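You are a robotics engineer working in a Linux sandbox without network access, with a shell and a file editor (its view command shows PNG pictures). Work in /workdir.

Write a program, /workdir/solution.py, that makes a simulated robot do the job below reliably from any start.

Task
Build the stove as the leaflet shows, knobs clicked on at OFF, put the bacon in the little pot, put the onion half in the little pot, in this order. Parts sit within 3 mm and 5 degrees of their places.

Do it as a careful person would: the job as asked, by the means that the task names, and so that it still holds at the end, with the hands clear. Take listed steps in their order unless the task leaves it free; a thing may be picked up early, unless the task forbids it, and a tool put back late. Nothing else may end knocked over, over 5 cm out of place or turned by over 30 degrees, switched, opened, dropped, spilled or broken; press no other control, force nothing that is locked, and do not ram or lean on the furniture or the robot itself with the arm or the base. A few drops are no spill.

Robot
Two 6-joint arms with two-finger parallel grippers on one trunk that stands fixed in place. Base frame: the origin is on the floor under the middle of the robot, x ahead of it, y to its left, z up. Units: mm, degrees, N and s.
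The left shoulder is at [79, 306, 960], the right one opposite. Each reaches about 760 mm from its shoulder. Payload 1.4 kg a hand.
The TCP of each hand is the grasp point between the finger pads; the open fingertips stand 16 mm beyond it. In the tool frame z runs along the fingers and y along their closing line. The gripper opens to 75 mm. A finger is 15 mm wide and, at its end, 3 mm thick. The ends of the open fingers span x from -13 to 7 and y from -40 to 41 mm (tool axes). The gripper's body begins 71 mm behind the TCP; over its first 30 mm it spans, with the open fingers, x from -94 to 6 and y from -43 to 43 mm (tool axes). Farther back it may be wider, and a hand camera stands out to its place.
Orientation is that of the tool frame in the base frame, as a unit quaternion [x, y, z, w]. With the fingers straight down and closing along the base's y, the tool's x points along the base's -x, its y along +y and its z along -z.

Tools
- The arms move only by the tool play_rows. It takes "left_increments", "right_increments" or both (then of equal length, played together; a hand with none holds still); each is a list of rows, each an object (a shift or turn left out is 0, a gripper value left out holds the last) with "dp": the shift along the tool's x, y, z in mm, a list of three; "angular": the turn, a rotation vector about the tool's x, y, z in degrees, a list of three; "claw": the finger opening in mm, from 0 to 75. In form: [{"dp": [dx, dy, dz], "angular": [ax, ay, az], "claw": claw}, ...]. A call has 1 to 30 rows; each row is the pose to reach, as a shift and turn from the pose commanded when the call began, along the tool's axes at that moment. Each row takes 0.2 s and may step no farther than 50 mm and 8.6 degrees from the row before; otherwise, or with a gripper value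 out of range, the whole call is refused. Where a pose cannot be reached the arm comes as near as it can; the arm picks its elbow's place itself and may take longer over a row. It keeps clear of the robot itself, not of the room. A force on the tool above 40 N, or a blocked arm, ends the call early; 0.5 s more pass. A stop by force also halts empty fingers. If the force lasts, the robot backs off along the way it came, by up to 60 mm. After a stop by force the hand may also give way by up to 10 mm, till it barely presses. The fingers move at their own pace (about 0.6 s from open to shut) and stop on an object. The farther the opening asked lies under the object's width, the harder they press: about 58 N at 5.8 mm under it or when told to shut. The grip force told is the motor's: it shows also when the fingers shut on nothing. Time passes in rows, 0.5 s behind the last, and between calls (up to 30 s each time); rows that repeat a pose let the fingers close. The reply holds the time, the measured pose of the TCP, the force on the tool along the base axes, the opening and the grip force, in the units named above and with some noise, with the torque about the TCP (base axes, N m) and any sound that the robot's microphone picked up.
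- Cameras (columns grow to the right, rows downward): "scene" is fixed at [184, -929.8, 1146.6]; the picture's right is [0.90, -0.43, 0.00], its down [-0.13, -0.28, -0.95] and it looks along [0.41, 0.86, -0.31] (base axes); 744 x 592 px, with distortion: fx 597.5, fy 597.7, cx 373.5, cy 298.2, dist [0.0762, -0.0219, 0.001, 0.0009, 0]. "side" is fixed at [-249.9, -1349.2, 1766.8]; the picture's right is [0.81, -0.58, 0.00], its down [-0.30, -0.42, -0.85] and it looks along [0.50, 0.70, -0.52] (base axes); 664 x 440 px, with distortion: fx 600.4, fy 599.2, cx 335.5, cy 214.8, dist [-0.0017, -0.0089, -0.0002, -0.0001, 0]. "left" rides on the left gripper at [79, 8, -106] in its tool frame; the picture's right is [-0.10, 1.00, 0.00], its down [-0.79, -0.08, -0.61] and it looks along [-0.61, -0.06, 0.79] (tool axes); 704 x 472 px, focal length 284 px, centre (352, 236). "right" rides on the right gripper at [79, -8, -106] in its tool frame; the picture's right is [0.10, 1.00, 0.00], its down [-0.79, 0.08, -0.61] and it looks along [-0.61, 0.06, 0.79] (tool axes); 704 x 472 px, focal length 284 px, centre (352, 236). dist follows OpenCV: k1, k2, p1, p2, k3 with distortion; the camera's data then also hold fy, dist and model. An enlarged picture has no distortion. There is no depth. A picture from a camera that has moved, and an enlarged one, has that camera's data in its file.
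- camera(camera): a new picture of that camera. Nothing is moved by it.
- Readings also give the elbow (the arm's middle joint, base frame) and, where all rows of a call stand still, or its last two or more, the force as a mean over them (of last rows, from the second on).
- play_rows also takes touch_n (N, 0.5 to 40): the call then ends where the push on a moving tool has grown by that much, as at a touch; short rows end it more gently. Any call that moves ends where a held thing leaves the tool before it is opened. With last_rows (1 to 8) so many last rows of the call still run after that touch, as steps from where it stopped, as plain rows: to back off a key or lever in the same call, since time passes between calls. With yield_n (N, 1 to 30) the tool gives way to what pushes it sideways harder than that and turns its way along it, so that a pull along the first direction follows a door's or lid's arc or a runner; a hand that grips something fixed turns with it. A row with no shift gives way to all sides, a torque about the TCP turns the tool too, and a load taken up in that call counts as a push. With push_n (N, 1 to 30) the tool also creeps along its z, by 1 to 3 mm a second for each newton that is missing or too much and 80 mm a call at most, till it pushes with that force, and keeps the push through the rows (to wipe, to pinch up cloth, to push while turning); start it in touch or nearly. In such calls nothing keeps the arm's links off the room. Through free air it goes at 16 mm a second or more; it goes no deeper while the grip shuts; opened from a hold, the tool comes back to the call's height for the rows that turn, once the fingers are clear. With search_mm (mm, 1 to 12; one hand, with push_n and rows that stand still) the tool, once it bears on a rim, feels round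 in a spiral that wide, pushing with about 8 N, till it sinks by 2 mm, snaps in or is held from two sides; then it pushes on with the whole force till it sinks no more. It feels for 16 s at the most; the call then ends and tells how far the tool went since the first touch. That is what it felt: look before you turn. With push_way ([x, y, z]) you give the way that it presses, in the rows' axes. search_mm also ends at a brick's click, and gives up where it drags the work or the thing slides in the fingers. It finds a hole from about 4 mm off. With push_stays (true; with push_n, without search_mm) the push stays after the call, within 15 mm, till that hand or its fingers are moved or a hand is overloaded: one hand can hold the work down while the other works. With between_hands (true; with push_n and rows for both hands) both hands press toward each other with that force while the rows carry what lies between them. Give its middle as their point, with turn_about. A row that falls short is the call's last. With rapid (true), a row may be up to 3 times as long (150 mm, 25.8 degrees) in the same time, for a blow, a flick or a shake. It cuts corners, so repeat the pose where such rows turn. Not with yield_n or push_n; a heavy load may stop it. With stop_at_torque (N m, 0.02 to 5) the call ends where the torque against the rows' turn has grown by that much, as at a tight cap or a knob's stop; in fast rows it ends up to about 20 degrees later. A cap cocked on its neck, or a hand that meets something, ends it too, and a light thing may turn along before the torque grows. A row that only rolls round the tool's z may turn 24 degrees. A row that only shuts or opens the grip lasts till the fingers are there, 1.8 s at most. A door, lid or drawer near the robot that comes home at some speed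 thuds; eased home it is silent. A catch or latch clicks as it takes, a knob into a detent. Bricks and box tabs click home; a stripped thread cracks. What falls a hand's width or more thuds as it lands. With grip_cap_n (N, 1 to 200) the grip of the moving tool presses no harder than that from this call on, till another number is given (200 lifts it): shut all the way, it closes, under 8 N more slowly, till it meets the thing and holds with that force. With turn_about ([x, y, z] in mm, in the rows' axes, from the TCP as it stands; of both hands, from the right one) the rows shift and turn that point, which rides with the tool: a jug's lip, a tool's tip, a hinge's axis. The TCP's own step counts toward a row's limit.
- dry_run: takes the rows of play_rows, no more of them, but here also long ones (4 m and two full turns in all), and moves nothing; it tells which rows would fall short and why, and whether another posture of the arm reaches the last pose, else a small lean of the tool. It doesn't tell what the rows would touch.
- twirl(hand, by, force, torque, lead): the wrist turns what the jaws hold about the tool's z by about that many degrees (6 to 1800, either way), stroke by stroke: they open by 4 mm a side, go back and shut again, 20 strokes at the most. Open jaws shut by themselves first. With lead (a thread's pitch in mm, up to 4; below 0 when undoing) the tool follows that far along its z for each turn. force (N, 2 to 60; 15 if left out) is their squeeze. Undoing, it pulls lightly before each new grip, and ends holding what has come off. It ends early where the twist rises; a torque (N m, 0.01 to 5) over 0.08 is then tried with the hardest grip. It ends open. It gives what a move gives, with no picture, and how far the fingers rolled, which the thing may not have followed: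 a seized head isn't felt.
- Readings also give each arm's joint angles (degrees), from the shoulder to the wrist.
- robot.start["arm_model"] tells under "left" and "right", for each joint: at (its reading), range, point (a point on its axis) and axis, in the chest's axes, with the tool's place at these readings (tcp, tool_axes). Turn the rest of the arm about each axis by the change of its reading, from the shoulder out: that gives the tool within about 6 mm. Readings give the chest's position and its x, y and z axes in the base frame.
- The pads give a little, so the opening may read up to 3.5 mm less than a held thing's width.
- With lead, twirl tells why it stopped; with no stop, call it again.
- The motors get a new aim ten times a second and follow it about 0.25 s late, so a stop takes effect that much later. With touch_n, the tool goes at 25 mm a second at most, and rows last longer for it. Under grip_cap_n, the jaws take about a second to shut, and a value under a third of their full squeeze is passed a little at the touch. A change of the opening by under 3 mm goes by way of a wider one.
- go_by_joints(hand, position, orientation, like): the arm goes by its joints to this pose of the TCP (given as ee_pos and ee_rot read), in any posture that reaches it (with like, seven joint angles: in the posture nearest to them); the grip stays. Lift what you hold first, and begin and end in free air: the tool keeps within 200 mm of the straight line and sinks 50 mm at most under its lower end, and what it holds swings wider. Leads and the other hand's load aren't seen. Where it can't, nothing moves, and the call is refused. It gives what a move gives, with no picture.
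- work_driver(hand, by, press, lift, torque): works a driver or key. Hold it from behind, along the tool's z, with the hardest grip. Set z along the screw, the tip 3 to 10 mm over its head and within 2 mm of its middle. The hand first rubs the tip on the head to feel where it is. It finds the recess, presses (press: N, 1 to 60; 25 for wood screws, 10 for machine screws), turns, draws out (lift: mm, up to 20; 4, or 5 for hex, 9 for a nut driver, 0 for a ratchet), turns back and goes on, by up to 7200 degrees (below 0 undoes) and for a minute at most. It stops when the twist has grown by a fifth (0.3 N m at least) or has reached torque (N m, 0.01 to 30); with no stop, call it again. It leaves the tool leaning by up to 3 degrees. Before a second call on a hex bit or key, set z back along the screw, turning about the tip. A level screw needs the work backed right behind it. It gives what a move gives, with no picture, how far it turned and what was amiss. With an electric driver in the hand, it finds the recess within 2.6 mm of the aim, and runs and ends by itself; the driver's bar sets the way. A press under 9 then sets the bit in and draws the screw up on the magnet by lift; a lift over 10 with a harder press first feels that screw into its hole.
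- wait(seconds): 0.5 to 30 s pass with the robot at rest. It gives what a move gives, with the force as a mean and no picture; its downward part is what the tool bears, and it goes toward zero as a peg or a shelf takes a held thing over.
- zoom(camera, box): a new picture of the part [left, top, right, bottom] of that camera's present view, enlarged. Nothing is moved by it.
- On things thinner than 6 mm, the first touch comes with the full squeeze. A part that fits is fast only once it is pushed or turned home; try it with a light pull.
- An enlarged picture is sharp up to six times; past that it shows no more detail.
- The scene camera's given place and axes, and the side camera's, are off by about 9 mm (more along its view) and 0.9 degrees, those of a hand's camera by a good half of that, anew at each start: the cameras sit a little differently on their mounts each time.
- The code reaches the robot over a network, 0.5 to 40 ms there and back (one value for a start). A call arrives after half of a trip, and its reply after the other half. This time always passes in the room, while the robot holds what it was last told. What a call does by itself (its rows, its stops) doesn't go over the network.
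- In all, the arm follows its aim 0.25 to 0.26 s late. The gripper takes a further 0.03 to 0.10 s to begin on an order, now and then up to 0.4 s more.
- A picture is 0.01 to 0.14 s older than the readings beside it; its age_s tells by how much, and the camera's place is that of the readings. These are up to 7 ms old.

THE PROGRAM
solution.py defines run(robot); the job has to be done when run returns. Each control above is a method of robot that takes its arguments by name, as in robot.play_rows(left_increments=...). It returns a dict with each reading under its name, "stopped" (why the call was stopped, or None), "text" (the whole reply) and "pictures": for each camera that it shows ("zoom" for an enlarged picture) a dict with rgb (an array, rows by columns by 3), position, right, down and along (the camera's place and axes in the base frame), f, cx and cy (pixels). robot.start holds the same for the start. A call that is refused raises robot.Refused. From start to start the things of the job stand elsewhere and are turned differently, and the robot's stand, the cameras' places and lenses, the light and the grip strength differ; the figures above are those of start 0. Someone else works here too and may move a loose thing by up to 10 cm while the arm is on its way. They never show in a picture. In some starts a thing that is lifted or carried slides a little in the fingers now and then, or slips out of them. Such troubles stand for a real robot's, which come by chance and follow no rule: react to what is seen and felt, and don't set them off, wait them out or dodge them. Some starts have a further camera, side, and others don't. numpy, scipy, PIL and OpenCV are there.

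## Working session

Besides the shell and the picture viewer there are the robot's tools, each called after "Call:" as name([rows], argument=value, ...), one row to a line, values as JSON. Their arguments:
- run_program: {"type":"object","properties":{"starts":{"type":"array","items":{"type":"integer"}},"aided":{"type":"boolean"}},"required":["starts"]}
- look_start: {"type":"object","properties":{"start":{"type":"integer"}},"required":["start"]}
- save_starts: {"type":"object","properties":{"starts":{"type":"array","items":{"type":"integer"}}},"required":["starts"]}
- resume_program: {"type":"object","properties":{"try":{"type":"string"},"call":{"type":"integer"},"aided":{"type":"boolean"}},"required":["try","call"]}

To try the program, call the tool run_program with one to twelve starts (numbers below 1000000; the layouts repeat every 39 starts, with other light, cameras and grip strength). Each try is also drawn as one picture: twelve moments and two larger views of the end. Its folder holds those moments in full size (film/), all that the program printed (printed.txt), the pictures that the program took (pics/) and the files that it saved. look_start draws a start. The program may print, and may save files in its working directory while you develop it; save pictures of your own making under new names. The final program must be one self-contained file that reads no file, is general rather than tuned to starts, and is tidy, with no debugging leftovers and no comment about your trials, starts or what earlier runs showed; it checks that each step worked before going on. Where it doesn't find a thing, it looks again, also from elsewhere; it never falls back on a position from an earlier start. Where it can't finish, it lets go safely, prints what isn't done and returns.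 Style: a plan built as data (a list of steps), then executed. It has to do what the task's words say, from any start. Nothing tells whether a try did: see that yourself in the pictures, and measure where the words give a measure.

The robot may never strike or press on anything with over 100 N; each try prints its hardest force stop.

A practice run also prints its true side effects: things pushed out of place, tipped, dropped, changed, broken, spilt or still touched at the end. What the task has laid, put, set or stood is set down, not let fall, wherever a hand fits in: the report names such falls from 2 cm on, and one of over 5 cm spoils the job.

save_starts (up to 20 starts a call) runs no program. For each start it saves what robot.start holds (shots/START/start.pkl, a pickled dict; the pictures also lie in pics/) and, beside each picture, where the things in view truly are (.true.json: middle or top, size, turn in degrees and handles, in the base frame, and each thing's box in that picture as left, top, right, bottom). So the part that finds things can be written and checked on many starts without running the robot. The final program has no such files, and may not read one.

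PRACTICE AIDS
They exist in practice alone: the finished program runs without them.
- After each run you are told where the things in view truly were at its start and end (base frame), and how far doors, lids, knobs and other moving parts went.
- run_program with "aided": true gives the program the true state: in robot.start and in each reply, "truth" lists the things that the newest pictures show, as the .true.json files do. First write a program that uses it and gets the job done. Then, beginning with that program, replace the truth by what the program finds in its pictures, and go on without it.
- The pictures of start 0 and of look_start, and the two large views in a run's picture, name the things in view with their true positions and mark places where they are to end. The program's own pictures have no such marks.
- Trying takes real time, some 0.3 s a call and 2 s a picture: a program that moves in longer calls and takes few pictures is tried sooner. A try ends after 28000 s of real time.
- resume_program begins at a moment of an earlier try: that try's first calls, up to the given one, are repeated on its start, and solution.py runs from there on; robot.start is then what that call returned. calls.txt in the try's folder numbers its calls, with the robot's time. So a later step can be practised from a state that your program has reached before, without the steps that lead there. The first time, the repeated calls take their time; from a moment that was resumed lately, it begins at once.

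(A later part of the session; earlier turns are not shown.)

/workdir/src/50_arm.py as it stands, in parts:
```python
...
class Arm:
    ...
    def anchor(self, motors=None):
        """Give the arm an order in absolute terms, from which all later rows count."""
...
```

```bash
cd /workdir; cut -c1-190 runs/015_start9/dbg.txt | grep -v "candidate\|line up\|   stove" | sed 's/  */ /g'
```

```text
survey [479.85 121.05 797.25 -90.07] ((0.56 [445.34 435.37 745.5 ]) (0.53 [ 465.78 -202.95 745.17])) ((little pot [ 536.05 -251.25 754.34]) (brass ring [507.18 333.64 754.23]) (brass ring 
STEP click the left knob on at OFF 60.63
 leg knob left 7.50 tilt 10.00 final True [ 57.39 64.55 56.31 56.46 99.3 -107.78] [12.15 41.09 89.68 56.16 81.98 51.6 ]
 inspect #12 knob 0.76 223 [-2.97 -0.01 -1.68 0.29 0.82 -1.7 ] lean 0.62 z 751.79
 leg knob left 7.75 tilt 10.00 final True [ 57.41 64.03 56.79 56.9 98.68 -109.46] [12.15 40.8 89.44 56.7 81.98 51.6 ]
 take miss [-1.3 0.5 -2.44 0.37 0.37 -0.33]
 take miss [-0.73 -0.37 0.94 0.03 0.17 -0.32]
 gripped 30.70 32 51.90 [-0.67 -0.42 1.15 0.01 0.15 -0.32]
 in hand #13 knob 0.71 172 [ 1.26 0.05 -0.65 0.11 0.42 -0.04] lean 0.42 z 834.92
 lowered [ 0.31 0.38 -0.97 0. 0.05 -0. ] (-0.30 0.10 3.10)
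 push 4 [ 0.2 0.4 -0.95 0.01 0.08 -0. ] (1.30 -1.40 3.10)
 REPLY None (heard: snap) (heard)
 push 8 [ 0.52 0.81 -2.36 0.12 -0.09 -0.01] (2.60 -0.50 6.00)
 push 12 [-0.43 1.49 -2.91 0.29 0.12 -0.09] (-3.80 -0.40 6.40)
 push 16 [-0.15 1.76 -3.41 0.4 0.15 -0.1 ] (-2.40 0.40 9.70)
 push 20 [-0.29 1.9 -3.96 0.44 0.21 -0.11] (1.90 -1.30 12.00)
 push 24 [-0.35 2.28 -4.69 0.56 0.22 -0.12] (3.10 -1.00 15.60)
 check #14 knob 0.64 224 [-0.41 0.7 -2.43 0.68 -0.72 -0.61] lean 0.99 z 797.41
STEP click the right knob on at OFF 105.44
 leg knob right 8.86 tilt 10.00 final True [ -0.99 20.64 139.7 27.2 84.33 38.43] [ 55.54 55.33 61.85 60.27 99.4 -104.64]
 inspect #15 knob 0.79 225 [ 3.07 -0.56 -2.21 0.74 0.27 -0.87] lean 0.22 z 742.79
 leg knob right 9.28 tilt 10.00 final True [ -1.84 21.21 138.8 27.83 83.6 38.35] [ 55.53 55.13 61.52 60.8 99.4 -104.64]
 take miss [ 0.11 -0.44 -0.13 -0.06 -0.14 0.39]
 gripped 30.80 32 52.20 [ 0.42 -0.22 -0.23 0.11 -0.26 0.46]
 in hand #16 knob 0.67 180 [ 0.34 -0.22 -0.17 0.15 0.1 -0.06] lean 0.08 z 834.77
 lowered [ 0.01 1.24 0.18 -0.05 -0.01 -0.1 ] (-0.10 -0.40 3.50)
 push 4 [-0.13 1.34 -0.11 -0.03 0.04 -0.1 ] (-0.90 -1.00 2.30)
 REPLY None (heard: snap) (heard)
 push 8 [-0.83 1.84 -1.74 0.16 0.25 -0.14] (0.10 0.20 7.60)
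 push 12 [-1.89 1.7 -3.13 0.13 0.57 -0.13] (-1.10 -1.50 9.50)
 push 16 [-1.98 1.91 -3.67 0.18 0.61 -0.14] (0.60 1.60 10.80)
 push 20 [-2.6 1.26 -4.87 0.22 0.64 -0.14] (2.70 2.90 15.90)
 push 24 [-2.8 1.27 -5.94 0.09 0.81 -0.3 ] (-2.70 -3.50 19.50)
 check #17 knob 0.60 225 [ 0.25 -0.84 -1.08 -0.71 -1.06 -1.17] lean 1.27 z 798.51
STEP put an alloy base on the left tube 143.89
 leg alloy base left 4.03 tilt 8.00 final True [-10.1 21.37 131.55 19.37 90.85 -0.26] [12.15 50.67 68.85 53.17 90.1 2.05]
 inspect #18 alloy base 0.76 292 [-0.41 0.89 0.86 -0.72 0.05 -0. ] lean 0.25 z 756.43
 leg alloy base left 3.05 tilt 8.00 final True [-10.74 21.3 131.36 19.81 90.07 -0.8 ] [12.15 50.67 68.85 53.17 90.1 2.05]
 take miss [ 0.35 0.4 -0.26 -0.03 0.23 -0.27]
 gripped 56.90 57 52.30 [ 0.07 0.28 -0.68 -0.07 0.18 -0.27]
 in hand #19 alloy base 0.59 253 [ 0.35 0.14 0.94 0.03 0.12 -0.01] lean 0.42 z 835.58
 lowered [-1.06 -0.18 1.44 0.33 0.37 -0.09] (0.20 -0.10 4.60)
 lowered [-1. -0.3 1.13 0.3 0.39 -0.1 ] (0.00 0.10 5.30)
 check #20 alloy base 0.62 292 [-0.86 -0.56 2.08 -0.13 -0.53 -0. ] lean 0.54 z 803.50
STEP put an alloy base on the right tube 171.48
 leg alloy base right 4.51 tilt 28.00 final True [66.12 59.26 66.47 25.74 87.7 -3.18] [36.86 55.25 61.25 35.49 88.41 -2.64]
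 inspect #21 alloy base 0.75 282 [ 0.78 -2.26 -1.36 -0.32 0.06 0. ] lean 0.33 z 745.83
 leg alloy base right 3.59 tilt 28.00 final True [65.96 59.27 66.68 25.85 87.69 -3.35] [36.86 55.25 61.25 35.49 88.41 -2.64]
 take miss [ 0.08 0.14 -0.81 -0.3 0.11 -0.33]
 gripped 56.50 57 51.90 [ 0.38 0.5 -1.27 -0.14 0.05 -0.53]
 in hand #22 alloy base 0.63 230 [-0.69 -0.16 1.09 0.01 0.06 -0.01] lean 0.70 z 834.06
 lowered [-0.94 -0.64 1.16 -0.68 -0.04 0.07] (-0.30 -1.00 4.80)
 check #23 alloy base 0.60 284 [-0.9 -1.34 2.92 0.13 0.39 0. ] lean 0.41 z 804.38
STEP put a brass ring on the left base 201.85
 leg brass ring left 5.88 tilt 8.00 final True [63.09 53.52 76. 43.19 90.48 3.01] [12.44 49.91 67.22 55.65 88.81 -7.46]
 inspect #24 brass ring 0.70 274 [-0.76 1.24 4.44 -1.5 0.12 -0.01] lean 0.91 z 749.35
 leg brass ring left 4.35 tilt 8.00 final True [62.77 51.43 78.86 41.14 89.66 2.81] [12.44 49.91 67.22 55.65 88.81 -7.46]
 take miss [-1.1 1.1 -1.38 0.22 0.03 -0.26]
 take miss [-0.23 0.37 -0.18 0.07 -0.22 -0.29]
 gripped 49.90 50 52.30 [ 0.14 0.16 0.2 0.04 -0.33 -0.28]
 REPLY stopped in row 9 (left hand): the held thing left the tool; the commanded pose is now the measured one (stopped in row 9 (left hand): the held thing left the tool; the commanded pos
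TROUBLE the left arm was stopped: stopped in row 9 (left hand): the held thing left the tool; the commanded pose is now the measured one
 leg brass ring left 5.17 tilt 8.00 final True [62.77 51.43 78.86 41.14 89.66 2.81] [12.44 49.91 67.22 55.65 88.81 -7.46]
 inspect #25 brass ring 0.64 270 [ 1.46 -3.7 0.02 0.23 0.33 0. ] lean 0.63 z 749.37
 leg brass ring left 4.23 tilt 8.00 final True [62.74 52.65 76.53 42.61 89.46 2.81] [12.44 49.91 67.22 55.65 88.81 -7.46]
 take miss [ 0.3 -0.35 -5.58 0.08 -0.13 -0.18]
 take miss [ 0.12 -0.03 -5.02 0.14 -0.09 -0.18]
 take miss [ 0.33 -0.17 -4.23 0.11 -0.16 -0.17]
 gripped 49.80 50 51.80 [ 0.34 0.13 -3.94 0.16 -0.19 -0.17]
 in hand #26 brass ring 0.58 226 [-0.18 0.11 1.52 0.52 0.82 -0.12] lean 0.86 z 834.32
 lowered [-0.88 0.02 3.03 -0.26 -0.56 0.23] (-1.00 0.20 6.60)
 lowered [-0.69 -0.07 2.71 -0.27 -0.63 0.22] (2.40 0.10 10.20)
 check #27 brass ring 0.71 251 [-0.72 0.59 4.89 -0.26 0.58 0. ] lean 0.64 z 817.07
STEP put a brass ring on the right base 256.83
 leg brass ring left 8.99 tilt 22.00 final True [ -4.88 39.58 102.07 15.56 85.09 -14.13] [29.65 49.75 68.22 40.9 85.77 -9.49]
 inspect #28 brass ring 0.67 265 [-4.43 1.35 3.21 -1.07 2.04 -0.02] lean 0.21 z 757.44
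 leg brass ring left 7.18 tilt 22.00 final True [ -5.52 39.85 100.1 19.42 84.03 -14.42] [29.65 49.75 68.22 40.9 85.77 -9.49]
 take miss [-0.31 -0.8 -6.91 -0.1 -0. -0.22]
 take miss [ 0.65 -0.11 -4.86 0.11 -0.22 -0.14]
 take miss [ 0.76 -0.1 -4.62 0.11 -0.25 -0.14]
 gripped 50.10 50 51.80 [ 0.69 -0.1 -4.32 0.12 -0.3 -0.14]
 in hand #29 brass ring 0.54 208 [-1.41 0.04 2.79 -0.06 -1. 0.05] lean 0.77 z 832.40
 lowered [-0.29 0.42 1.81 0.17 -0.9 0.22] (-0.50 1.00 7.20)
 lowered [-0.23 0.43 1.45 0.17 -0.91 0.22] (0.00 0.50 9.00)
 check #30 brass ring 0.67 247 [-0.89 0.32 3.88 -0.81 -1.21 -0. ] lean 1.45 z 816.13
STEP put a black cover on the left ring 289.03
 leg black cover left 3.22 tilt 16.00 final True [ 44.98 30.88 118.33 16.21 91.63 4.66] [12.11 41.01 81.58 42.03 90.4 2.03]
 inspect #31 black cover 0.81 127 [ 0.02 -0.07 -1.9 -1.13 0.41 0.01] lean 0.55 z 744.43
 leg black cover left 2.70 tilt 16.00 final True [ 44.39 30.86 119.04 15.01 90.43 4.39] [12.11 41.01 81.58 42.03 90.4 2.03]
 take miss [-1.91 0.31 -3.43 0.26 0.12 -0.29]
 take miss [-1.5 0.49 -3.1 0.34 0. -0.25]
 take miss [ 0.67 -1.53 -2.73 -0.13 -0.52 -0.24]
 gripped 54.70 56 51.50 [ 1.01 -0.98 -2.73 0.03 -0.65 -0.19]
 in hand #32 black cover 0.70 88 [ 0.03 -0.11 -0.45 -0.71 1.65 0.4 ] lean 2.10 z 839.76
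 lowered [-0.18 0.04 1.09 -0.15 -0.34 0.04] (-4.40 1.50 3.90)
 check #33 black cover 0.77 128 [ 0.19 -0.42 0.51 1.2 1.42 -0. ] lean 1.86 z 820.35
STEP put a black cover on the right ring 318.22
 leg black cover right 5.99 tilt 28.00 final True [18.78 54.61 73.57 24.3 83.85 -9.49] [36.78 54.08 58.64 39.25 88.27 -2.76]
 inspect #34 black cover 0.80 127 [-1.13 0.55 -0.81 -1.21 0.03 0.01] lean 0.62 z 752.34
 leg black cover right 5.02 tilt 28.00 final True [19.32 54.84 73.12 24.95 85.1 -9.54] [36.78 54.08 58.64 39.25 88.27 -2.76]
 take miss [ 0.52 4.27 -0.8 0.11 0.3 0.28]
 take miss [-1.32 1.07 -1. -0.81 0.72 -0.09]
 gripped 54.70 56 52.10 [-0.27 0.94 0.49 -0.92 0.57 -0.16]
 in hand #35 black cover 0.70 92 [-2.52 0.29 -0.36 -0.38 -0.41 0.34] lean 0.92 z 843.96
 lowered [-0.11 -0.09 -0.01 -0.11 0.26 0.65] (-3.50 -2.70 1.10)
 check #36 black cover 0.75 128 [ 0.82 -0.55 0.48 -0.51 0.49 0. ] lean 0.71 z 820.47
STEP put a pan support round the left burner 347.81
 leg pan support left 2.06 tilt 8.00 final True [-48.37 26.33 115.73 32.06 84.93 -4.33] [ 9.67 38.43 84.61 51.04 85.23 -35.16]
 inspect #37 pan support 0.65 379 [-0.19 1.21 3.39 0.04 -0.74 0.02] lean 5.46 z 755.23
 leg pan support left 1.06 tilt 8.00 final True [-48.86 25.62 116.02 32. 84.36 -4.75] [ 9.67 38.43 84.61 51.04 85.23 -35.16]
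 take miss [-1.04 -0.22 -6.44 -0.31 0.02 0.07]
 take miss [-0.48 0.22 -5.34 -0.21 -0.14 0.07]
 take miss [-0.1 0.25 -4.8 -0.2 -0.27 0.06]
 gripped 7.00 6.40 52.20 [ 0.05 0.31 -4.19 -0.15 -0.35 0.06]
 in hand #38 pan support 0.70 278 [ 3.53 0.03 2.46 0.58 3.26 -0.09] lean 4.31 z 811.64
 lowered [-0.34 0.79 1.96 0.35 -0.57 -0.1 ] (-2.20 0.10 2.80)
 lowered [-0.33 0.79 1.53 0.35 -0.56 -0.1 ] (-1.20 0.00 4.10)
 check #39 pan support 0.68 368 [-0.42 -0. 2.13 0.42 -0.25 -0.13] lean 0.48 z 798.78
STEP put a pan support round the right burner 392.87
 leg pan support left 1.75 tilt 8.00 final True [-24.74 48.36 77.16 47.27 86.96 -24.62] [ 29.16 51.53 61.53 59.81 87.49 -15.76]
 inspect #40 pan support 0.69 385 [-0.04 0.09 0.65 -0.05 -0.13 -0.27] lean 0.68 z 756.40
 leg pan support left 0.65 tilt 8.00 final True [-24.83 48.22 77.28 47.21 86.81 -24.95] [ 29.16 51.53 61.53 59.81 87.49 -15.76]
 take miss [-0.28 0.38 -6.34 0.05 0.05 0.02]
 take miss [ 0.17 -0.34 -5.35 -0.18 -0.13 -0.02]
 take miss [ 0.25 -0.15 -4.88 -0.12 -0.15 -0.02]
 gripped 6.80 6.40 51.60 [ 0.39 -0.08 -4.49 -0.1 -0.19 -0.02]
 in hand #41 pan support 0.71 270 [ 0.44 0.11 -0.87 0.3 -0.41 -0.02] lean 0.79 z 815.25
 lowered [-0.2 0.19 1.34 -0.04 -0.21 -0.02] (-3.70 2.80 1.60)
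 lowered [-0.12 0.21 1.22 -0.05 -0.23 -0.02] (0.30 0.50 4.60)
 check #42 pan support 0.69 359 [ 0.05 -0.03 2.04 -0.43 -0.25 0.02] lean 0.50 z 798.59
STEP put the little pot on the right support 433.37
 leg little pot right 3.10 tilt 33.00 final True [ 7.62 31.24 108.37 12. 72.12 -28.73] [43.43 46.09 61.25 39.64 91.66 3.03]
 inspect #43 little pot 0.57 300 [-1.72 1.44 1.93 -0.44 -0.24 -0.94] lean 0.27 z 756.28
 leg little pot right 2.16 tilt 33.00 final True [ 8.31 30.65 109.02 11.4 73.32 -27.47] [43.43 46.09 61.25 39.64 91.66 3.03]
 take miss [ 2.05 3.01 -0.86 0.62 0.08 0.26]
 take miss [-0.96 1.54 -1.83 0.12 0.88 0.08]
 take miss [-0.88 1.39 -1.73 0.08 0.86 0.05]
 gripped 4.90 3.50 52.40 [ 0.77 0.83 -1.29 -0.57 0.32 0.44]
 in hand #44 little pot 0.62 252 [ 0.88 1.48 2.52 -0.89 -0.28 2.79] lean 5.49 z 852.58
 lowered [-12.78 -1.53 1.04 0.41 2.35 0.17] (-4.70 -3.00 -1.50)
 check #45 little pot 0.43 296 [-0.83 10.01 2.34 1.16 0.42 -1.14] lean 1.23 z 848.20
STEP put the bacon in the little pot 486.96
 leg bacon left 4.86 tilt 37.00 final True [65.13 65.13 56.62 21.63 97.92 9.85] [30.84 39.97 80.65 23.45 96.15 8.81]
 inspect #46 bacon 0.67 204 [ 2.85 -2.68 -3.37 0.63 1.75 -0.41] lean 0.83 z 749.84
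 leg bacon left 4.27 tilt 41.00 final True [64.74 64.18 60.61 15.95 97.05 9.51] [31.11 37.22 87.29 15.6 96.92 8.57]
 take miss [ 0.2 -0.85 -5.46 -0. -0.17 -0.28]
 take miss [ 0.46 -1.36 -3.96 -0.15 -0.27 -0.32]
 take miss [ 0.46 -1.36 -3.87 -0.15 -0.27 -0.32]
 gripped 36.40 38.00 8.90 [ 0.37 -1.18 -3.27 -0.14 -0.26 -0.32]
 in hand #47 bacon 0.79 110 [-3.17 -0.17 -0.97 -0.31 -0.2 -0.69] lean 0.43 z 920.25
 lowered [-1.15 1.68 -2.34 -0.74 -0.88 -0.19] (-1.50 0.10 4.80)
 check #48 bacon 0.35 193 [ 0.77 -0.56 -1.61 0.74 5.07 0.04] lean 5.12 z 848.24
STEP put the onion half in the little pot 540.01
 leg onion half right 16.76 tilt 28.00 final True [ 5.79 22.52 132.31 -1.89 83.39 -12.61] [39.37 48.05 59.34 45.91 98.81 17.41]
 inspect #49 onion half 0.70 107 [ 0.79 1.53 0.98 0.38 -0.49 0. ] lean 0.38 z 752.84
 leg onion half right 14.69 tilt 28.00 final True [ 5.85 22.26 132.66 -2.54 83.13 -12.4 ] [39.37 48.05 59.34 45.91 98.81 17.41]
 take miss [ 3.53 1.48 -0.66 0.37 -0.09 0.12]
 take miss [ 0.94 0.96 -1.49 0.23 0.6 0.07]
 take miss [ 0.96 0.97 -1.39 0.23 0.59 0.07]
 gripped 39.20 44 10.40 [ 0.87 0.37 -1.09 0.03 0.77 -0.02]
 in hand #50 onion half 0.66 80 [-0.06 -0.09 0.41 0.5 0.37 -0.46] lean 0.60 z 922.00
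 lowered [ 0.63 0.85 -2.6 -0.12 -0.06 0.18] (0.20 0.50 0.80)
 check #51 onion half 0.22 82 [-1.99 -1.52 -1.5 -1.63 -0.11 0. ] lean 1.63 z 862.55
```

```bash
cd /workdir && cut -c1-170 runs/015_start12/dbg.txt | grep -v "candidate\|line up\|   stove\|push" | sed 's/  */ /g' | awk '/brass ring on the left/{f=1} f' | grep -v "^ leg" | head -150
```

```text
STEP put a brass ring on the left base 199.40
 inspect #24 brass ring 0.68 271 [ 0.15 2.51 2.27 0.16 -0.5 -0. ] lean 0.78 z 745.26
 take miss [ 1.83 -0.55 1.42 0.28 -0.36 -0.39]
 take miss [-0.86 1.06 -0.71 0.66 0.43 -0.45]
 gripped 50.20 50 51.60 [-1.61 1.53 -0.95 0.79 0.66 -0.45]
 REPLY stopped in row 10 (left hand): the held thing left the tool; the commanded pose is now the measured one (stopped in row 10 (left hand): the held thing left the t
TROUBLE the left arm was stopped: stopped in row 10 (left hand): the held thing left the tool; the commanded pose is now the measured one
 inspect #25 brass ring 0.68 266 [ 9.17 -3.13 -0.4 0.46 -0.19 0. ] lean 0.34 z 744.87
 take miss [-1.39 0.11 -2.77 -0.06 0.02 -1. ]
 take miss [-0.27 0.29 -1.8 0.05 -0.38 -0.99]
 take miss [ 0.07 0.23 -1.49 0.03 -0.51 -1.26]
 gripped 50.00 50 51.90 [ 0.11 0.26 -1.3 0.02 -0.55 -1.35]
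 in hand #26 brass ring 0.60 221 [-0.92 -0.08 2.61 -0.1 -0.63 0.05] lean 0.74 z 832.50
 lowered [ 1.74 -2.3 8.64 0.31 -0.65 -0.69] (-1.20 1.30 8.40)
 lowered [ 1.86 -2.91 7.88 0.24 -0.92 -0.76] (-0.10 -1.00 12.30)
 in hand #27 brass ring 0.60 216 [-0.35 -0.03 0.77 0.11 0.96 -0.05] lean 0.57 z 838.33
 lowered [ 1.11 -2.02 7.51 0.47 -0.38 -0.68] (-1.90 0.00 8.20)
 lowered [ 1.69 -2.54 6.62 0.42 -0.6 -0.74] (-0.60 -0.50 9.20)
 in hand #28 brass ring 0.58 214 [ 0.52 -0.08 0.45 0.26 4.23 -0.16] lean 3.29 z 836.87
 lowered [ 1.92 -1.32 7.21 0.32 -0.73 -0.48] (-2.10 1.50 8.40)
 lowered [ 2.83 -1.81 6.17 0.29 -1.03 -0.52] (-1.60 1.60 9.10)
 check #29 brass ring 0.28 234 [-0.96 2.28 3.25 -5.84 4.99 0.03] lean 7.68 z 812.00
STEP put a brass ring on the right base 280.92
 inspect #30 brass ring 0.68 266 [-3.16 -1.38 3.67 -0.71 1.67 -0.01] lean 0.33 z 753.93
 take miss [ 2.01 -2.3 -2.88 -0.33 -0.01 -0.49]
 take miss [-0.8 -0.46 -2.7 0.3 0.67 -0.3 ]
 take miss [-0.5 -0.57 -2.7 0.46 0.64 -0.33]
 gripped 50.10 50 51.30 [-0.1 -1.47 -2.3 0.79 0.6 -0.48]
 in hand #31 brass ring 0.56 216 [-3.39 -0.23 3.59 0.21 -1.1 -0.09] lean 1.07 z 832.28
 lowered [-1.21 -0.7 1.78 0.47 -0.46 -0.49] (0.70 -0.50 5.70)
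 lowered [-1.19 -0.64 1.63 0.44 -0.42 -0.47] (0.80 -1.20 7.80)
 check #32 brass ring 0.72 249 [-1.68 0.33 4.73 0.03 -0.72 -0.01] lean 0.73 z 813.60
STEP put a black cover on the left ring 311.05
 inspect #33 black cover 0.85 128 [ 0.85 -0.4 -1.44 -0.54 -0.11 0.01] lean 0.70 z 750.06
 take miss [-2.93 -0.88 -1.23 -0.28 -0.34 -0.67]
 take miss [-1.42 -0.63 -0.77 0.07 -1.25 -0.6 ]
 gripped 54.60 56 52.00 [-1.08 -0.61 -0.4 0.11 -1.42 -0.58]
 in hand #34 black cover 0.75 89 [-1.12 -0.11 0.7 -0.52 -0.64 0.28] lean 0.93 z 840.11
 lowered [ 0.73 -1.61 10.63 0.74 -0.55 -0.62] (-3.90 2.30 6.10)
 lowered [ 0.45 -3.3 10.05 0.85 -0.14 -0.86] (-5.30 1.70 7.90)
 in hand #35 black cover 0.78 89 [-0.18 0.07 0.14 0.02 0.08 -0.01] lean 0.80 z 848.16
 lowered [ 1.26 -3.23 10.3 0.33 -0.56 -0.82] (-4.50 2.00 7.10)
 lowered [ 1.53 -3.61 10.15 0.41 -0.2 -0.86] (-5.60 0.90 7.60)
 in hand #36 black cover 0.74 90 [-0.03 -0.03 0.12 0.13 0.03 -0.07] lean 0.33 z 846.19
 lowered [ 2.18 -2.76 10.43 0.71 -0.55 -0.69] (-5.40 2.40 7.20)
 lowered [ 2.29 -2.75 10.1 0.75 -0.45 -0.75] (-3.90 1.10 9.20)
 check #37 black cover 0.41 128 [ 0.69 -4.79 4.68 3.45 2.18 -0.03] lean 4.09 z 821.03
STEP put a black cover on the right ring 392.03
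 inspect #38 black cover 0.87 128 [ 2.26 1.42 -1.62 -0.39 -0.42 0.01] lean 0.63 z 749.32
 take miss [-3.15 -1.5 -3.06 0.09 -0.19 -0.5 ]
 take miss [-2.51 -1.58 -2.39 0.58 -1.02 -0.51]
 take miss [-2.15 -1.46 -1.98 1.19 -1.89 -0.54]
 gripped 55.20 56 51.90 [-1.55 -2.17 -1.84 1.58 -2.75 -0.59]
 in hand #39 black cover 0.74 92 [-1.52 -0.38 0.47 -0.13 -0.4 0.07] lean 0.50 z 839.74
 lowered [-0.21 -0.23 -0.41 0.06 -0.39 -0.41] (-2.50 2.40 2.00)
 check #40 black cover 0.77 128 [-1.42 0.65 0.62 1.13 1.15 -0. ] lean 1.61 z 817.04
STEP put a pan support round the left burner 419.60
 inspect #41 pan support 0.62 292 [-0.83 -0.79 3.34 -0.33 -0.14 -0.56] lean 5.79 z 750.89
 take miss [ 6.64 -1.71 -4.29 -0.19 0.24 -0.86]
 take miss [ 3.7 -2.75 -3.28 0.39 2.05 -1.22]
 take miss [ 4.1 -0.96 -1.53 1.34 2.98 -1.51]
TROUBLE the fingers did not get round the pan support
 inspect #42 pan support 0.64 296 [ 0.45 -0.02 0.2 0.07 -0.05 0.06] lean 5.76 z 751.08
 take miss [ 6.9 -1.99 -3.92 -0.3 0.2 -0.57]
 take miss [ 3.1 -2.63 -3.15 0.38 2.18 -0.83]
 take miss [ 2.75 -2.46 -2.69 1.1 3.11 -1.16]
 gripped 7.00 6.40 51.90 [ 4.04 -2.69 0.38 1.82 3.95 -1.68]
 in hand #43 pan support 0.67 266 [ 0.24 -0.16 -0.82 -3.36 -0.24 1.75] lean 3.52 z 816.19
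 lowered [ 5.23 -6.17 7.06 -0. -1.16 -1.14] (0.60 -0.20 4.00)
 lowered [ 6.14 -6.87 2.73 0.02 -1.13 -1.23] (1.10 -1.00 4.80)
 check #44 pan support 0.32 226 [ 0.34 0.33 0.7 2.64 -4.53 -0.08] lean 5.24 z 793.84
STEP put a pan support round the right burner 478.09
 inspect #45 pan support 0.72 438 [-0.63 -0.67 1.13 0.13 -0.15 -0.01] lean 0.74 z 753.24
 take miss [ 5.19 -0.95 -3.83 -0.05 -0.16 -0.44]
 take miss [-1.36 -1.56 -4.42 0.01 1.47 -0.24]
 take miss [-1.13 -2.1 -4.22 0.05 1.49 -0.34]
TROUBLE the fingers did not get round the pan support
 inspect #46 pan support 0.73 433 [ 0.04 0.82 0.25 0.02 -0.08 0.04] lean 0.79 z 753.50
 take miss [ 4.68 -3.09 -1.93 -0.15 -0.12 -0.6 ]
 take miss [ 0.97 -1.53 -1.72 0.8 1.18 -0.4 ]
 take miss [ 1.53 -3.17 -1.49 1.23 1.47 -0.74]
 gripped 6.80 6.40 52.10 [ 3.94 -2.49 1.19 2.29 1.43 -0.85]
 in hand #47 pan support 0.69 331 [-2.35 -0.04 -1.37 -2.1 -0.82 1.5 ] lean 1.93 z 816.59
 lowered [-1.64 0.01 3.15 1.12 -0.29 -0.64] (-1.60 1.90 1.90)
 lowered [-1.27 -0.66 2.72 1.11 -0.24 -0.68] (-3.70 1.90 3.90)
 check #48 pan support 0.69 402 [-0.11 0.79 2.18 -0.18 0.27 -0.44] lean 0.33 z 795.31
STEP put the little pot on the right support 531.76
 inspect #49 little pot 0.53 329 [ 1.29 -0.78 -0.7 0.68 -0.64 0.4 ] lean 0.45 z 753.17
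 take miss [ 6.64 -1.04 -2.18 0.24 -0.02 -0.14]
 take miss [ 1.58 -0.57 -2.67 0.86 1.54 0.1 ]
 take miss [ 3.41 -2.78 -0.02 1.35 1.72 0.06]
 gripped 5.40 3.50 51.80 [ 1.66 -1.86 1.72 2.77 2.69 0.22]
 in hand #50 little pot 0.64 274 [ 2.49 2.01 5.86 -5.55 -0.52 2.94] lean 7.73 z 851.81
 lowered [-2.34 -2.49 1.26 0.64 2.1 0.17] (-7.90 -4.70 -0.90)
 lowered [-2.56 -2.74 0.75 0.68 2.21 0.18] (-1.80 0.80 1.80)
 check #51 little pot 0.62 333 [-3.12 0.25 2.03 -0.3 -0.14 1.06] lean 0.33 z 844.51
STEP put the bacon in the little pot 583.19
 inspect #52 bacon 0.70 230 [ 4.22 0.46 2.33 -0.87 -14.73 -1.24] lean 22.69 z 744.54
 inspect #53 bacon 0.22 204 [ 24.63 0.56 6.48 34.87 -5.32 -176.02] lean 0.17 z 751.02
TROUBLE the bacon is not where it was
 inspect #59 bacon 0.70 230 [-2.4 0.26 -6.12 -0.74 7.24 -1.49] lean 0.06 z 738.14
 REPLY None (left hand out of reach, approached as far as the arm can: row 15 (row 15: the arm would meet the robot's body; short by 7.0 mm and 0.0 degrees)) ()
 inspect #60 bacon 0.61 213 [-2.47 -3.3 0.32 0.09 0.26 -0.28] lean 0.30 z 738.46
 inspect #61 bacon 0.71 230 [ 2.5 3.44 -0.58 -0.22 -0.44 0.21] lean 0.20 z 737.88
 REPLY None (left hand out of reach, approached as far as the arm can: row 1 (row 1: joint 4 at its end (1 is at the shoulder); short by 25.0 mm and 3.0 degrees)) ()
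 inspect #62 bacon 0.00 0 [-228.12 200.63 -737.88 0.2 0.09 -88.85] lean 0.00 z 0.00
TROUBLE the bacon is not where it was
 REPLY None (left hand out of reach, approached as far as the arm can: row 1 (row 1: the arm would meet the robot's body; short by 38.0 mm and 6.0 degrees)) ()
 REPLY None (left hand out of reach, approached as far as the arm can: row 3 (row 3: the arm would meet the robot's body; short by 10.0 mm and 0.0 degrees)) ()
 REPLY None (left hand out of reach, approached as far as the arm can: row 2 (row 2: the arm would meet the robot's body; short by 49.0 mm and 5.0 degrees)) ()
```

View /workdir/runs/015_start9/film.png

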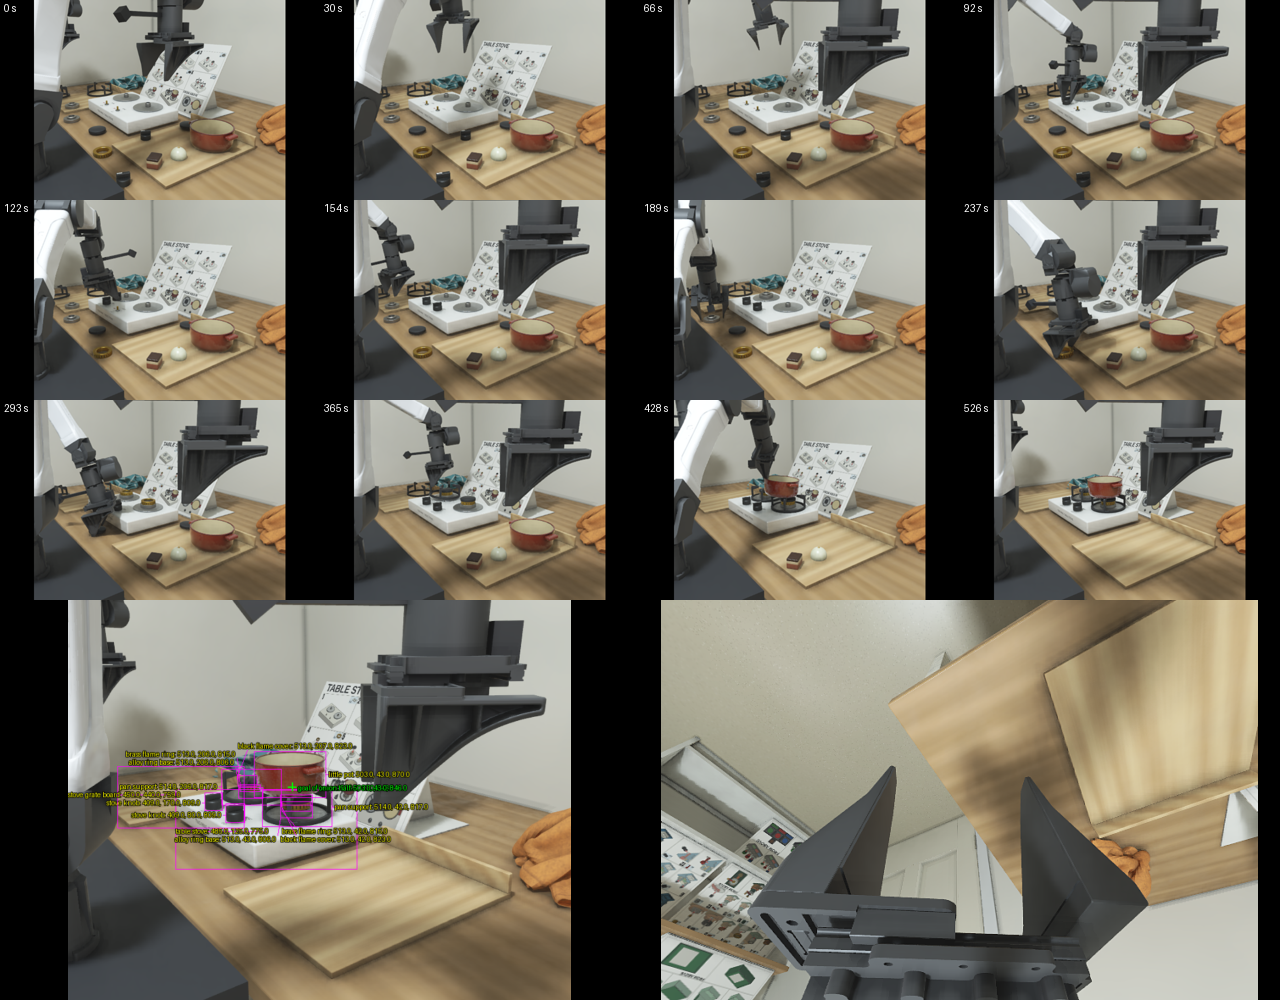

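```bash
cd /workdir
cat dev/ba.py dev/shapes0.py dev/t_ba2.py | cut -c1-260
```

```text
from scipy.spatial import cKDTree
def ba(items,par,fix,widths=(1.5,1,.7,.5,.35,.25,.25,.2,.2),psig=3,verbose=True):
    """items: dict(views,build(par)->bodies,frame,frame0,prior[,others]); par: dict, updated"""
    keys=[k for k in par if k not in fix]; p0=dict(par); nk=len(keys)
    for width in widths:
        data=[]
        cache={}
        for it in items:
            ck=it.get('key',0)
            if ck not in cache: cache[ck]=[it['build'](par)]+[it['build'](dict(par,**{k:par[k]+.01})) for k in keys]
            Bs=cache[ck]; F=it['frame']; D=[]
            for v in it['views']:
                rows=v.contour([(s,F@i) for s,i in Bs[0]],it.get('others',()))
                if len(rows)<8: continue
                pix,nrm,rate=v.edge_geometry(rows); sc=np.median(np.linalg.norm(rate,axis=1)); sig=max(width*sc,.7); step=max(1,min(sig/2,.5*sc))
                off,bel=v.edge_peaks(pix,nrm,step,int(3*sig/step)+2)
                J=[rate,np.radians(np.cross(rows[:,:3]-F[:3,3],rate))]
                for B in Bs[1:]:
                    r2=v.contour([(s,F@i) for s,i in B]); d,ix=cKDTree(r2[:,:3]).query(rows[:,:3])
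                    J.append((((r2[ix,:3]-rows[:,:3])*rate).sum(1)/.01*(d<.05))[:,None])
                D.append((np.hstack(J)/sig,off/sig,bel,rows[:,9]))
            data.append(D)
        n=len(items)*6+nk; x=np.zeros(n)
        for _ in range(8):
            A=np.zeros((n,n));b=np.zeros(n)
            A[-nk:,-nk:]+=np.eye(nk)/psig**2; b[-nk:]-=np.array([par[k]-p0[k] for k in keys])/psig**2
            for i,(it,D) in enumerate(zip(items,data)):
                ix=np.r_[np.arange(6)+6*i,np.arange(n-nk,n)]; K=np.linalg.inv(it['prior'])
                A[6*i:6*i+6,6*i:6*i+6]+=K; b[6*i:6*i+6]-=K@difference(it['frame'],it['frame0']); m=c=0
                for J,off,bel,w in D:
                    near=bel*np.exp(-.5*(off-(J@x[ix])[:,None])**2);tot=near.sum(1);tr=w*tot/(tot+.25)*.5
                    A[np.ix_(ix,ix)]+=(J.T*tr)@J; b[ix]+=J.T@(tr*(near*off).sum(1)/(tot+1e-9)); m+=w@near.max(1); c+=w.sum()
                it['score']=m/max(c,1)
            x=np.linalg.solve(A,b)
        for i,it in enumerate(items): it['frame']=nudged(it['frame'],x[6*i:6*i+6])
        for k,d in zip(keys,x[-nk:]): par[k]=float(par[k]+d)
    sd=np.sqrt(np.diag(np.linalg.inv(A))[-nk:])
    if verbose: print(' '.join(f'{k}={par[k]:.2f}({s:.2f})' for k,s in zip(keys,sd)),'\n scores',np.array([it['score'] for it in items]))
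# parametrised shapes for calibration
I4=np.eye(4)
PAR=dict(
 stove=dict(hx=165,hy=105,H=45,rho=4,bx=80,by=27,dr=55,dh=3,dr2=53.5,dh2=4.5,tr=9.5,th=18.5,tr2=7.5,th2=21,sx=45,sy=-65,cr=9,ch=3,sr=3,sh=16,sr2=2,sh2=17),
 base=dict(r=28.5,h=11,cr=16,ch=16.5,cr2=14.2,H=18,ir=10.1),
 ring=dict(r=25.2,h=11.3,r2=24.5,H=12,ir2=17.5,ir=16.4,ih=11),
 cover=dict(r=28,z0=4,z1=11,r2=26,z2=12.5),
 knob=dict(r=16,h=14,r2=14.5,h2=15.5,bl=15.5,bw=4.5,H=27,p0=2,p1=14,pw=1.8),
 support=dict(r=62.5,ir=56.5,h=7,p0=56.5,p1=62.5,pw=2.5,H=50,a0=28,az0=45,az1=37),
 pot=dict(r=61,H=56,ir=57.5,rb=57,zb=4,hx=78,hy=18,hz0=41,hz1=49),
 bacon=dict(x=19,y=15,H=27,rho=2.5),
 onion=dict(r=22,z=6,H=27,nr=3.5))
FIX=dict(stove=['hx','rho'],base=['r'],ring=['r'],cover=['r','z2'],knob=['r'],support=['r'],pot=['r'],bacon=['x','rho'],onion=['r'])
def make(name,p):
    globals().update({'_'+k:v for k,v in p.items()})
    if name=='stove':
        s=Shape(5).box((-_hx,_hx),(-_hy,_hy),(-_H,0),radius=_rho,crease=0,foot=False)
        for k in(-1,1):
            s.lathe([(0,0,-1),(_dr,0,.5),(_dr,_dh,.3),(_dr2,_dh2,0),(0,_dh2,-1)],(k*_bx,_by,0),3)
            s.lathe([(0,_dh2,-1),(_tr,_dh2,0),(_tr,_th,.5),(_tr2,_th2,1),(0,_th2,-1)],(k*_bx,_by,0),1.5)
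            s.lathe([(0,0,-1),(_cr,0,1),(_cr,_ch,1),(_sr,_ch,-1),(_sr,_sh,0),(_sr2,_sh2,0),(0,_sh2,-1)],(k*_sx,_sy,0),1.5)
        return s
    if name=='base': return Shape(2).lathe([(_ir,0,-1),(_r,0,.5),(_r,_h,1),(_cr,_h,.7),(_cr,_ch,1),(_cr2,_H,1),(_ir,_H,1)])
    if name=='ring': return Shape(2).lathe([(_ir,0,.5),(_r,0,.5),(_r,_h,.5),(_r2,_H,.5),(_ir2,_H,1),(_ir,_ih,1)])
    if name=='cover': return Shape(2).lathe([(0,0,-1),(15,0,-1),(15,_z0,-1),(_r,_z0,1),(_r,_z1,.5),(_r2,_z2,.3),(0,14,-1)])
    if name=='knob':
        s=Shape(1.5).lathe([(0,0,-1),(_r,0,1),(_r,_h,.5),(_r2,_h2,.5),(0,_h2,-1)]).box((-_bw,_bw),(-_bl,_bl),(_h2-2,_H),radius=1.2,crease=.2,foot=False)
        c=[(-_pw,_p0,_H),(_pw,_p0,_H),(_pw,_p1,_H),(-_pw,_p1,_H)]
        for i in range(4): s.line(c[i-1],c[i],UP,UP,crease=2,spacing=1)
        return s
    if name=='support':
        s=Shape(3).lathe([(_ir,0,0),(_r,0,0),(_r,_h,.2),(_ir,_h,.2)])
        for a in (45,135,225,315):
            F=pose(rot_z(a)@rot_x(90))
            s.prism([(_p0,_h),(_p1,_h),(_p1,_H),(_p0,_H)],-_pw,_pw,F,.5,0)
            s.prism([(_a0,_az0),(_p0+1,_az1),(_p0+1,_H),(_a0,_H)],-_pw,_pw,F,.5,0)
        return s
    if name=='pot':
        s=Shape(4).lathe([(0,0,-1),(_rb-4,0,0),(_rb,_zb,0),(_r-1,_H-3,-1),(_r,_H-2.5,0),(_r,_H-.5,0),(_r-1,_H,0),(_ir,_H-1,1.5),(_rb-3,4,-1),(0,4,-1)])
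        for k in(0,180): s.box((56,_hx),(-_hy,_hy),(_hz0,_hz1),frame=pose(rot_z(k)),radius=2,crease=0)
        return s
    if name=='bacon': return Shape(1.5).box((-_x,_x),(-_y,_y),(0,_H),radius=_rho,crease=0)
    if name=='onion':
        return Shape(2).lathe([(0,0,-1),(_r-1,0,1)]+[(_r*math.cos(a),_z+(_H-_z)*math.sin(a),0) for a in np.radians(range(0,90,12))]+[(_nr,_H,1),(0,_H,-1)])
PAR['stove']['sy']=-75
PAR['finger']=dict(ax=6,az=16,by=3,cx=6,cy=7,cz=-12,dx=6,dy=21,dz=-52,ex=-6,fx=-45,fy=0.5,fz=-25)
FIX['finger']=[]
def finger(p,w):
    s=Shape(1.5)
    for k in(-1,1):
        P=lambda x,y,z:np.array([x,k*(w/2+y),z])
        A=P(p['ax'],0,p['az']);B=P(p['ax'],p['by'],p['az']);C=P(p['cx'],p['cy'],p['cz']);D=P(p['dx'],p['dy'],p['dz']);E=P(p['ex'],0,p['az']);F=P(p['fx'],p['fy'],p['fz'])
        n=(1,0,-1)
        s.line(A,B,n,n,spacing=.7);s.line(B,C,n,n);s.line(C,D,n,n)
        if w>40: s.line(A,E,n,n);s.line(E,F,n,n)
    return s
def blind_of(view,tool,w,grow=2.5):
    m=np.zeros(view.rgb.shape[:2],np.uint8)
    hulls=[[(x,y,z) for x in(-95,9) for y in(-62,62) for z in(-57,-100)]]
    for k in(-1,1):
        for pts in([(6,0,16),(6,3,16),(-6,0,16),(6,7,-12),(6,0,-12),(-33,0,-12)],[(6,7,-12),(6,0,-12),(-33,0,-12),(6,22,-52),(6,0,-60),(6,22,-70),(-95,0,-52),(-95,0,-60)]):
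            hulls.append([(x,k*(w/2+y),z) for x,y,z in pts])
    for h in hulls: cv2.fillConvexPoly(m,cv2.convexHull(np.clip(view.project(carry(tool,h)),-20000,20000).astype(np.int32)),1)
    return (cv2.distanceTransform(1-m,cv2.DIST_L2,3)<grow*view.f/130).astype(np.uint8)
PAR['finger']=dict(ax=6,az=16,by=2.6,cx=5.6,cy=7.6,cz=-10,dx=6.6,dy=23.5,dz=-51,ex=-6.8,fx=-43.5,fy=1.7,fz=-26.3)
def true_mount(d,h):
    import kin
    p=d['pictures'][h]; M=inverse(kin.reading(d,h))@camera_frame(p); v=View(p,M); S=finger(PAR['finger'],d[h+'_width'])
    c=slide(v,[(S,I4)],[pose(None,M[:3,2]*k) for k in(-12,-9,-6,-3,0,3,6,9,12)],14,grain=.5,keep=4)
    f=max((refine([v],[(S,I4)],I4,spread(5,.4),reach=1.5,start=x[1]) for x in c),key=lambda f:f.score)
    return M,inverse(f.frame)@M
def views_of(pics,start):
    Ms={h:true_mount(start,h) for h in('left','right')}; V=[]
    for p in pics:
        M,Mt=Ms[p['h']]; tool=camera_frame(p)@inverse(M); v=View(p,tool@Mt); v.blind=blind_of(v,tool,p['read'][p['h']+'_width'],2); v.tool=tool; v.tag=p['tag']; v.p=p; V.append(v)
    return V
for f in('load','shapes0','ba'): exec(open(f'/workdir/dev/{f}.py').read())
PAR.update(pickle.load(open('dev/par1.pkl','rb')))
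PAR['base']=dict(r=28.5,h=11,cr=16,ch=16,cr2=14,H=18,ir=10.5); FIX['base']=['r','H']
PAR['ring']=dict(r=25,h=11,r2=24.2,H=12,ir2=17.7,ir=16.5,ih=10.7); FIX['ring']=['r','H']
PAR['pot']=dict(r=61,H=56,ir=57.5,rb=58.5,zb=8,hx=78,hy=17.3,hz0=41,hz1=49.5); FIX['pot']=['hx']
PAR['support'].update(H=50,az0=43,az1=34);FIX['support']=['r']
log,pics,start=pickle.load(open('runs/006_start9/log.pkl','rb'))
V=views_of(pics,start); tr=[t for t in start['truth'] if 'centre' in t]
names={'base':'alloy','ring':'brass','pot':'little pot'}
ims=[]
for n,tn in names.items():
    par=PAR[n]; S=make(n,par); its=[]
    for v in V:
        if v.tag!=n: continue
        t=min((t for t in tr if t['name'].startswith(tn) and 'board' not in t['name']),key=lambda t:length(v.project(np.array(t['centre']))-[352,236])+1e4*(carry(inverse(v.frame),t['centre'])[2]<0))
        T0=pose(rot_z(t['yaw']),(*t['centre'][:2],t['foot_top_z'][0]))
        c=slide(v,[(S,I4)],[T0],15,grain=1 if n in('pot','support') else .6)
        f=max((refine([v],[(S,I4)],x[1],spread(8,3),reach=2) for x in c),key=lambda f:f.score)
        its.append(dict(views=[v],build=lambda p:[(make(n,p),I4)],frame=f.frame,frame0=f.frame,prior=spread(8,3),T0=T0))
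    print(n); ba(its,par,FIX[n],widths=(.4,.3,.3,.25,.25,.2,.2,.15,.15) if n!='pot' else (.7,.5,.5,.4,.3,.3,.3),psig=.5); S=make(n,par)
    for it in (its[1],its[-1]) if n!='pot' else its[:1]:
        v=it['views'][0]; ims.append(crop(v,draw(v,[(S,it['frame'])],k=2,r=1),it['frame']@shift(z=35 if n in('pot','support') else 10),{'pot':75}.get(n,33),2,620))
mont(ims,'view/b.png',3,1)
pickle.dump(PAR,open('dev/par2.pkl','wb'))
```

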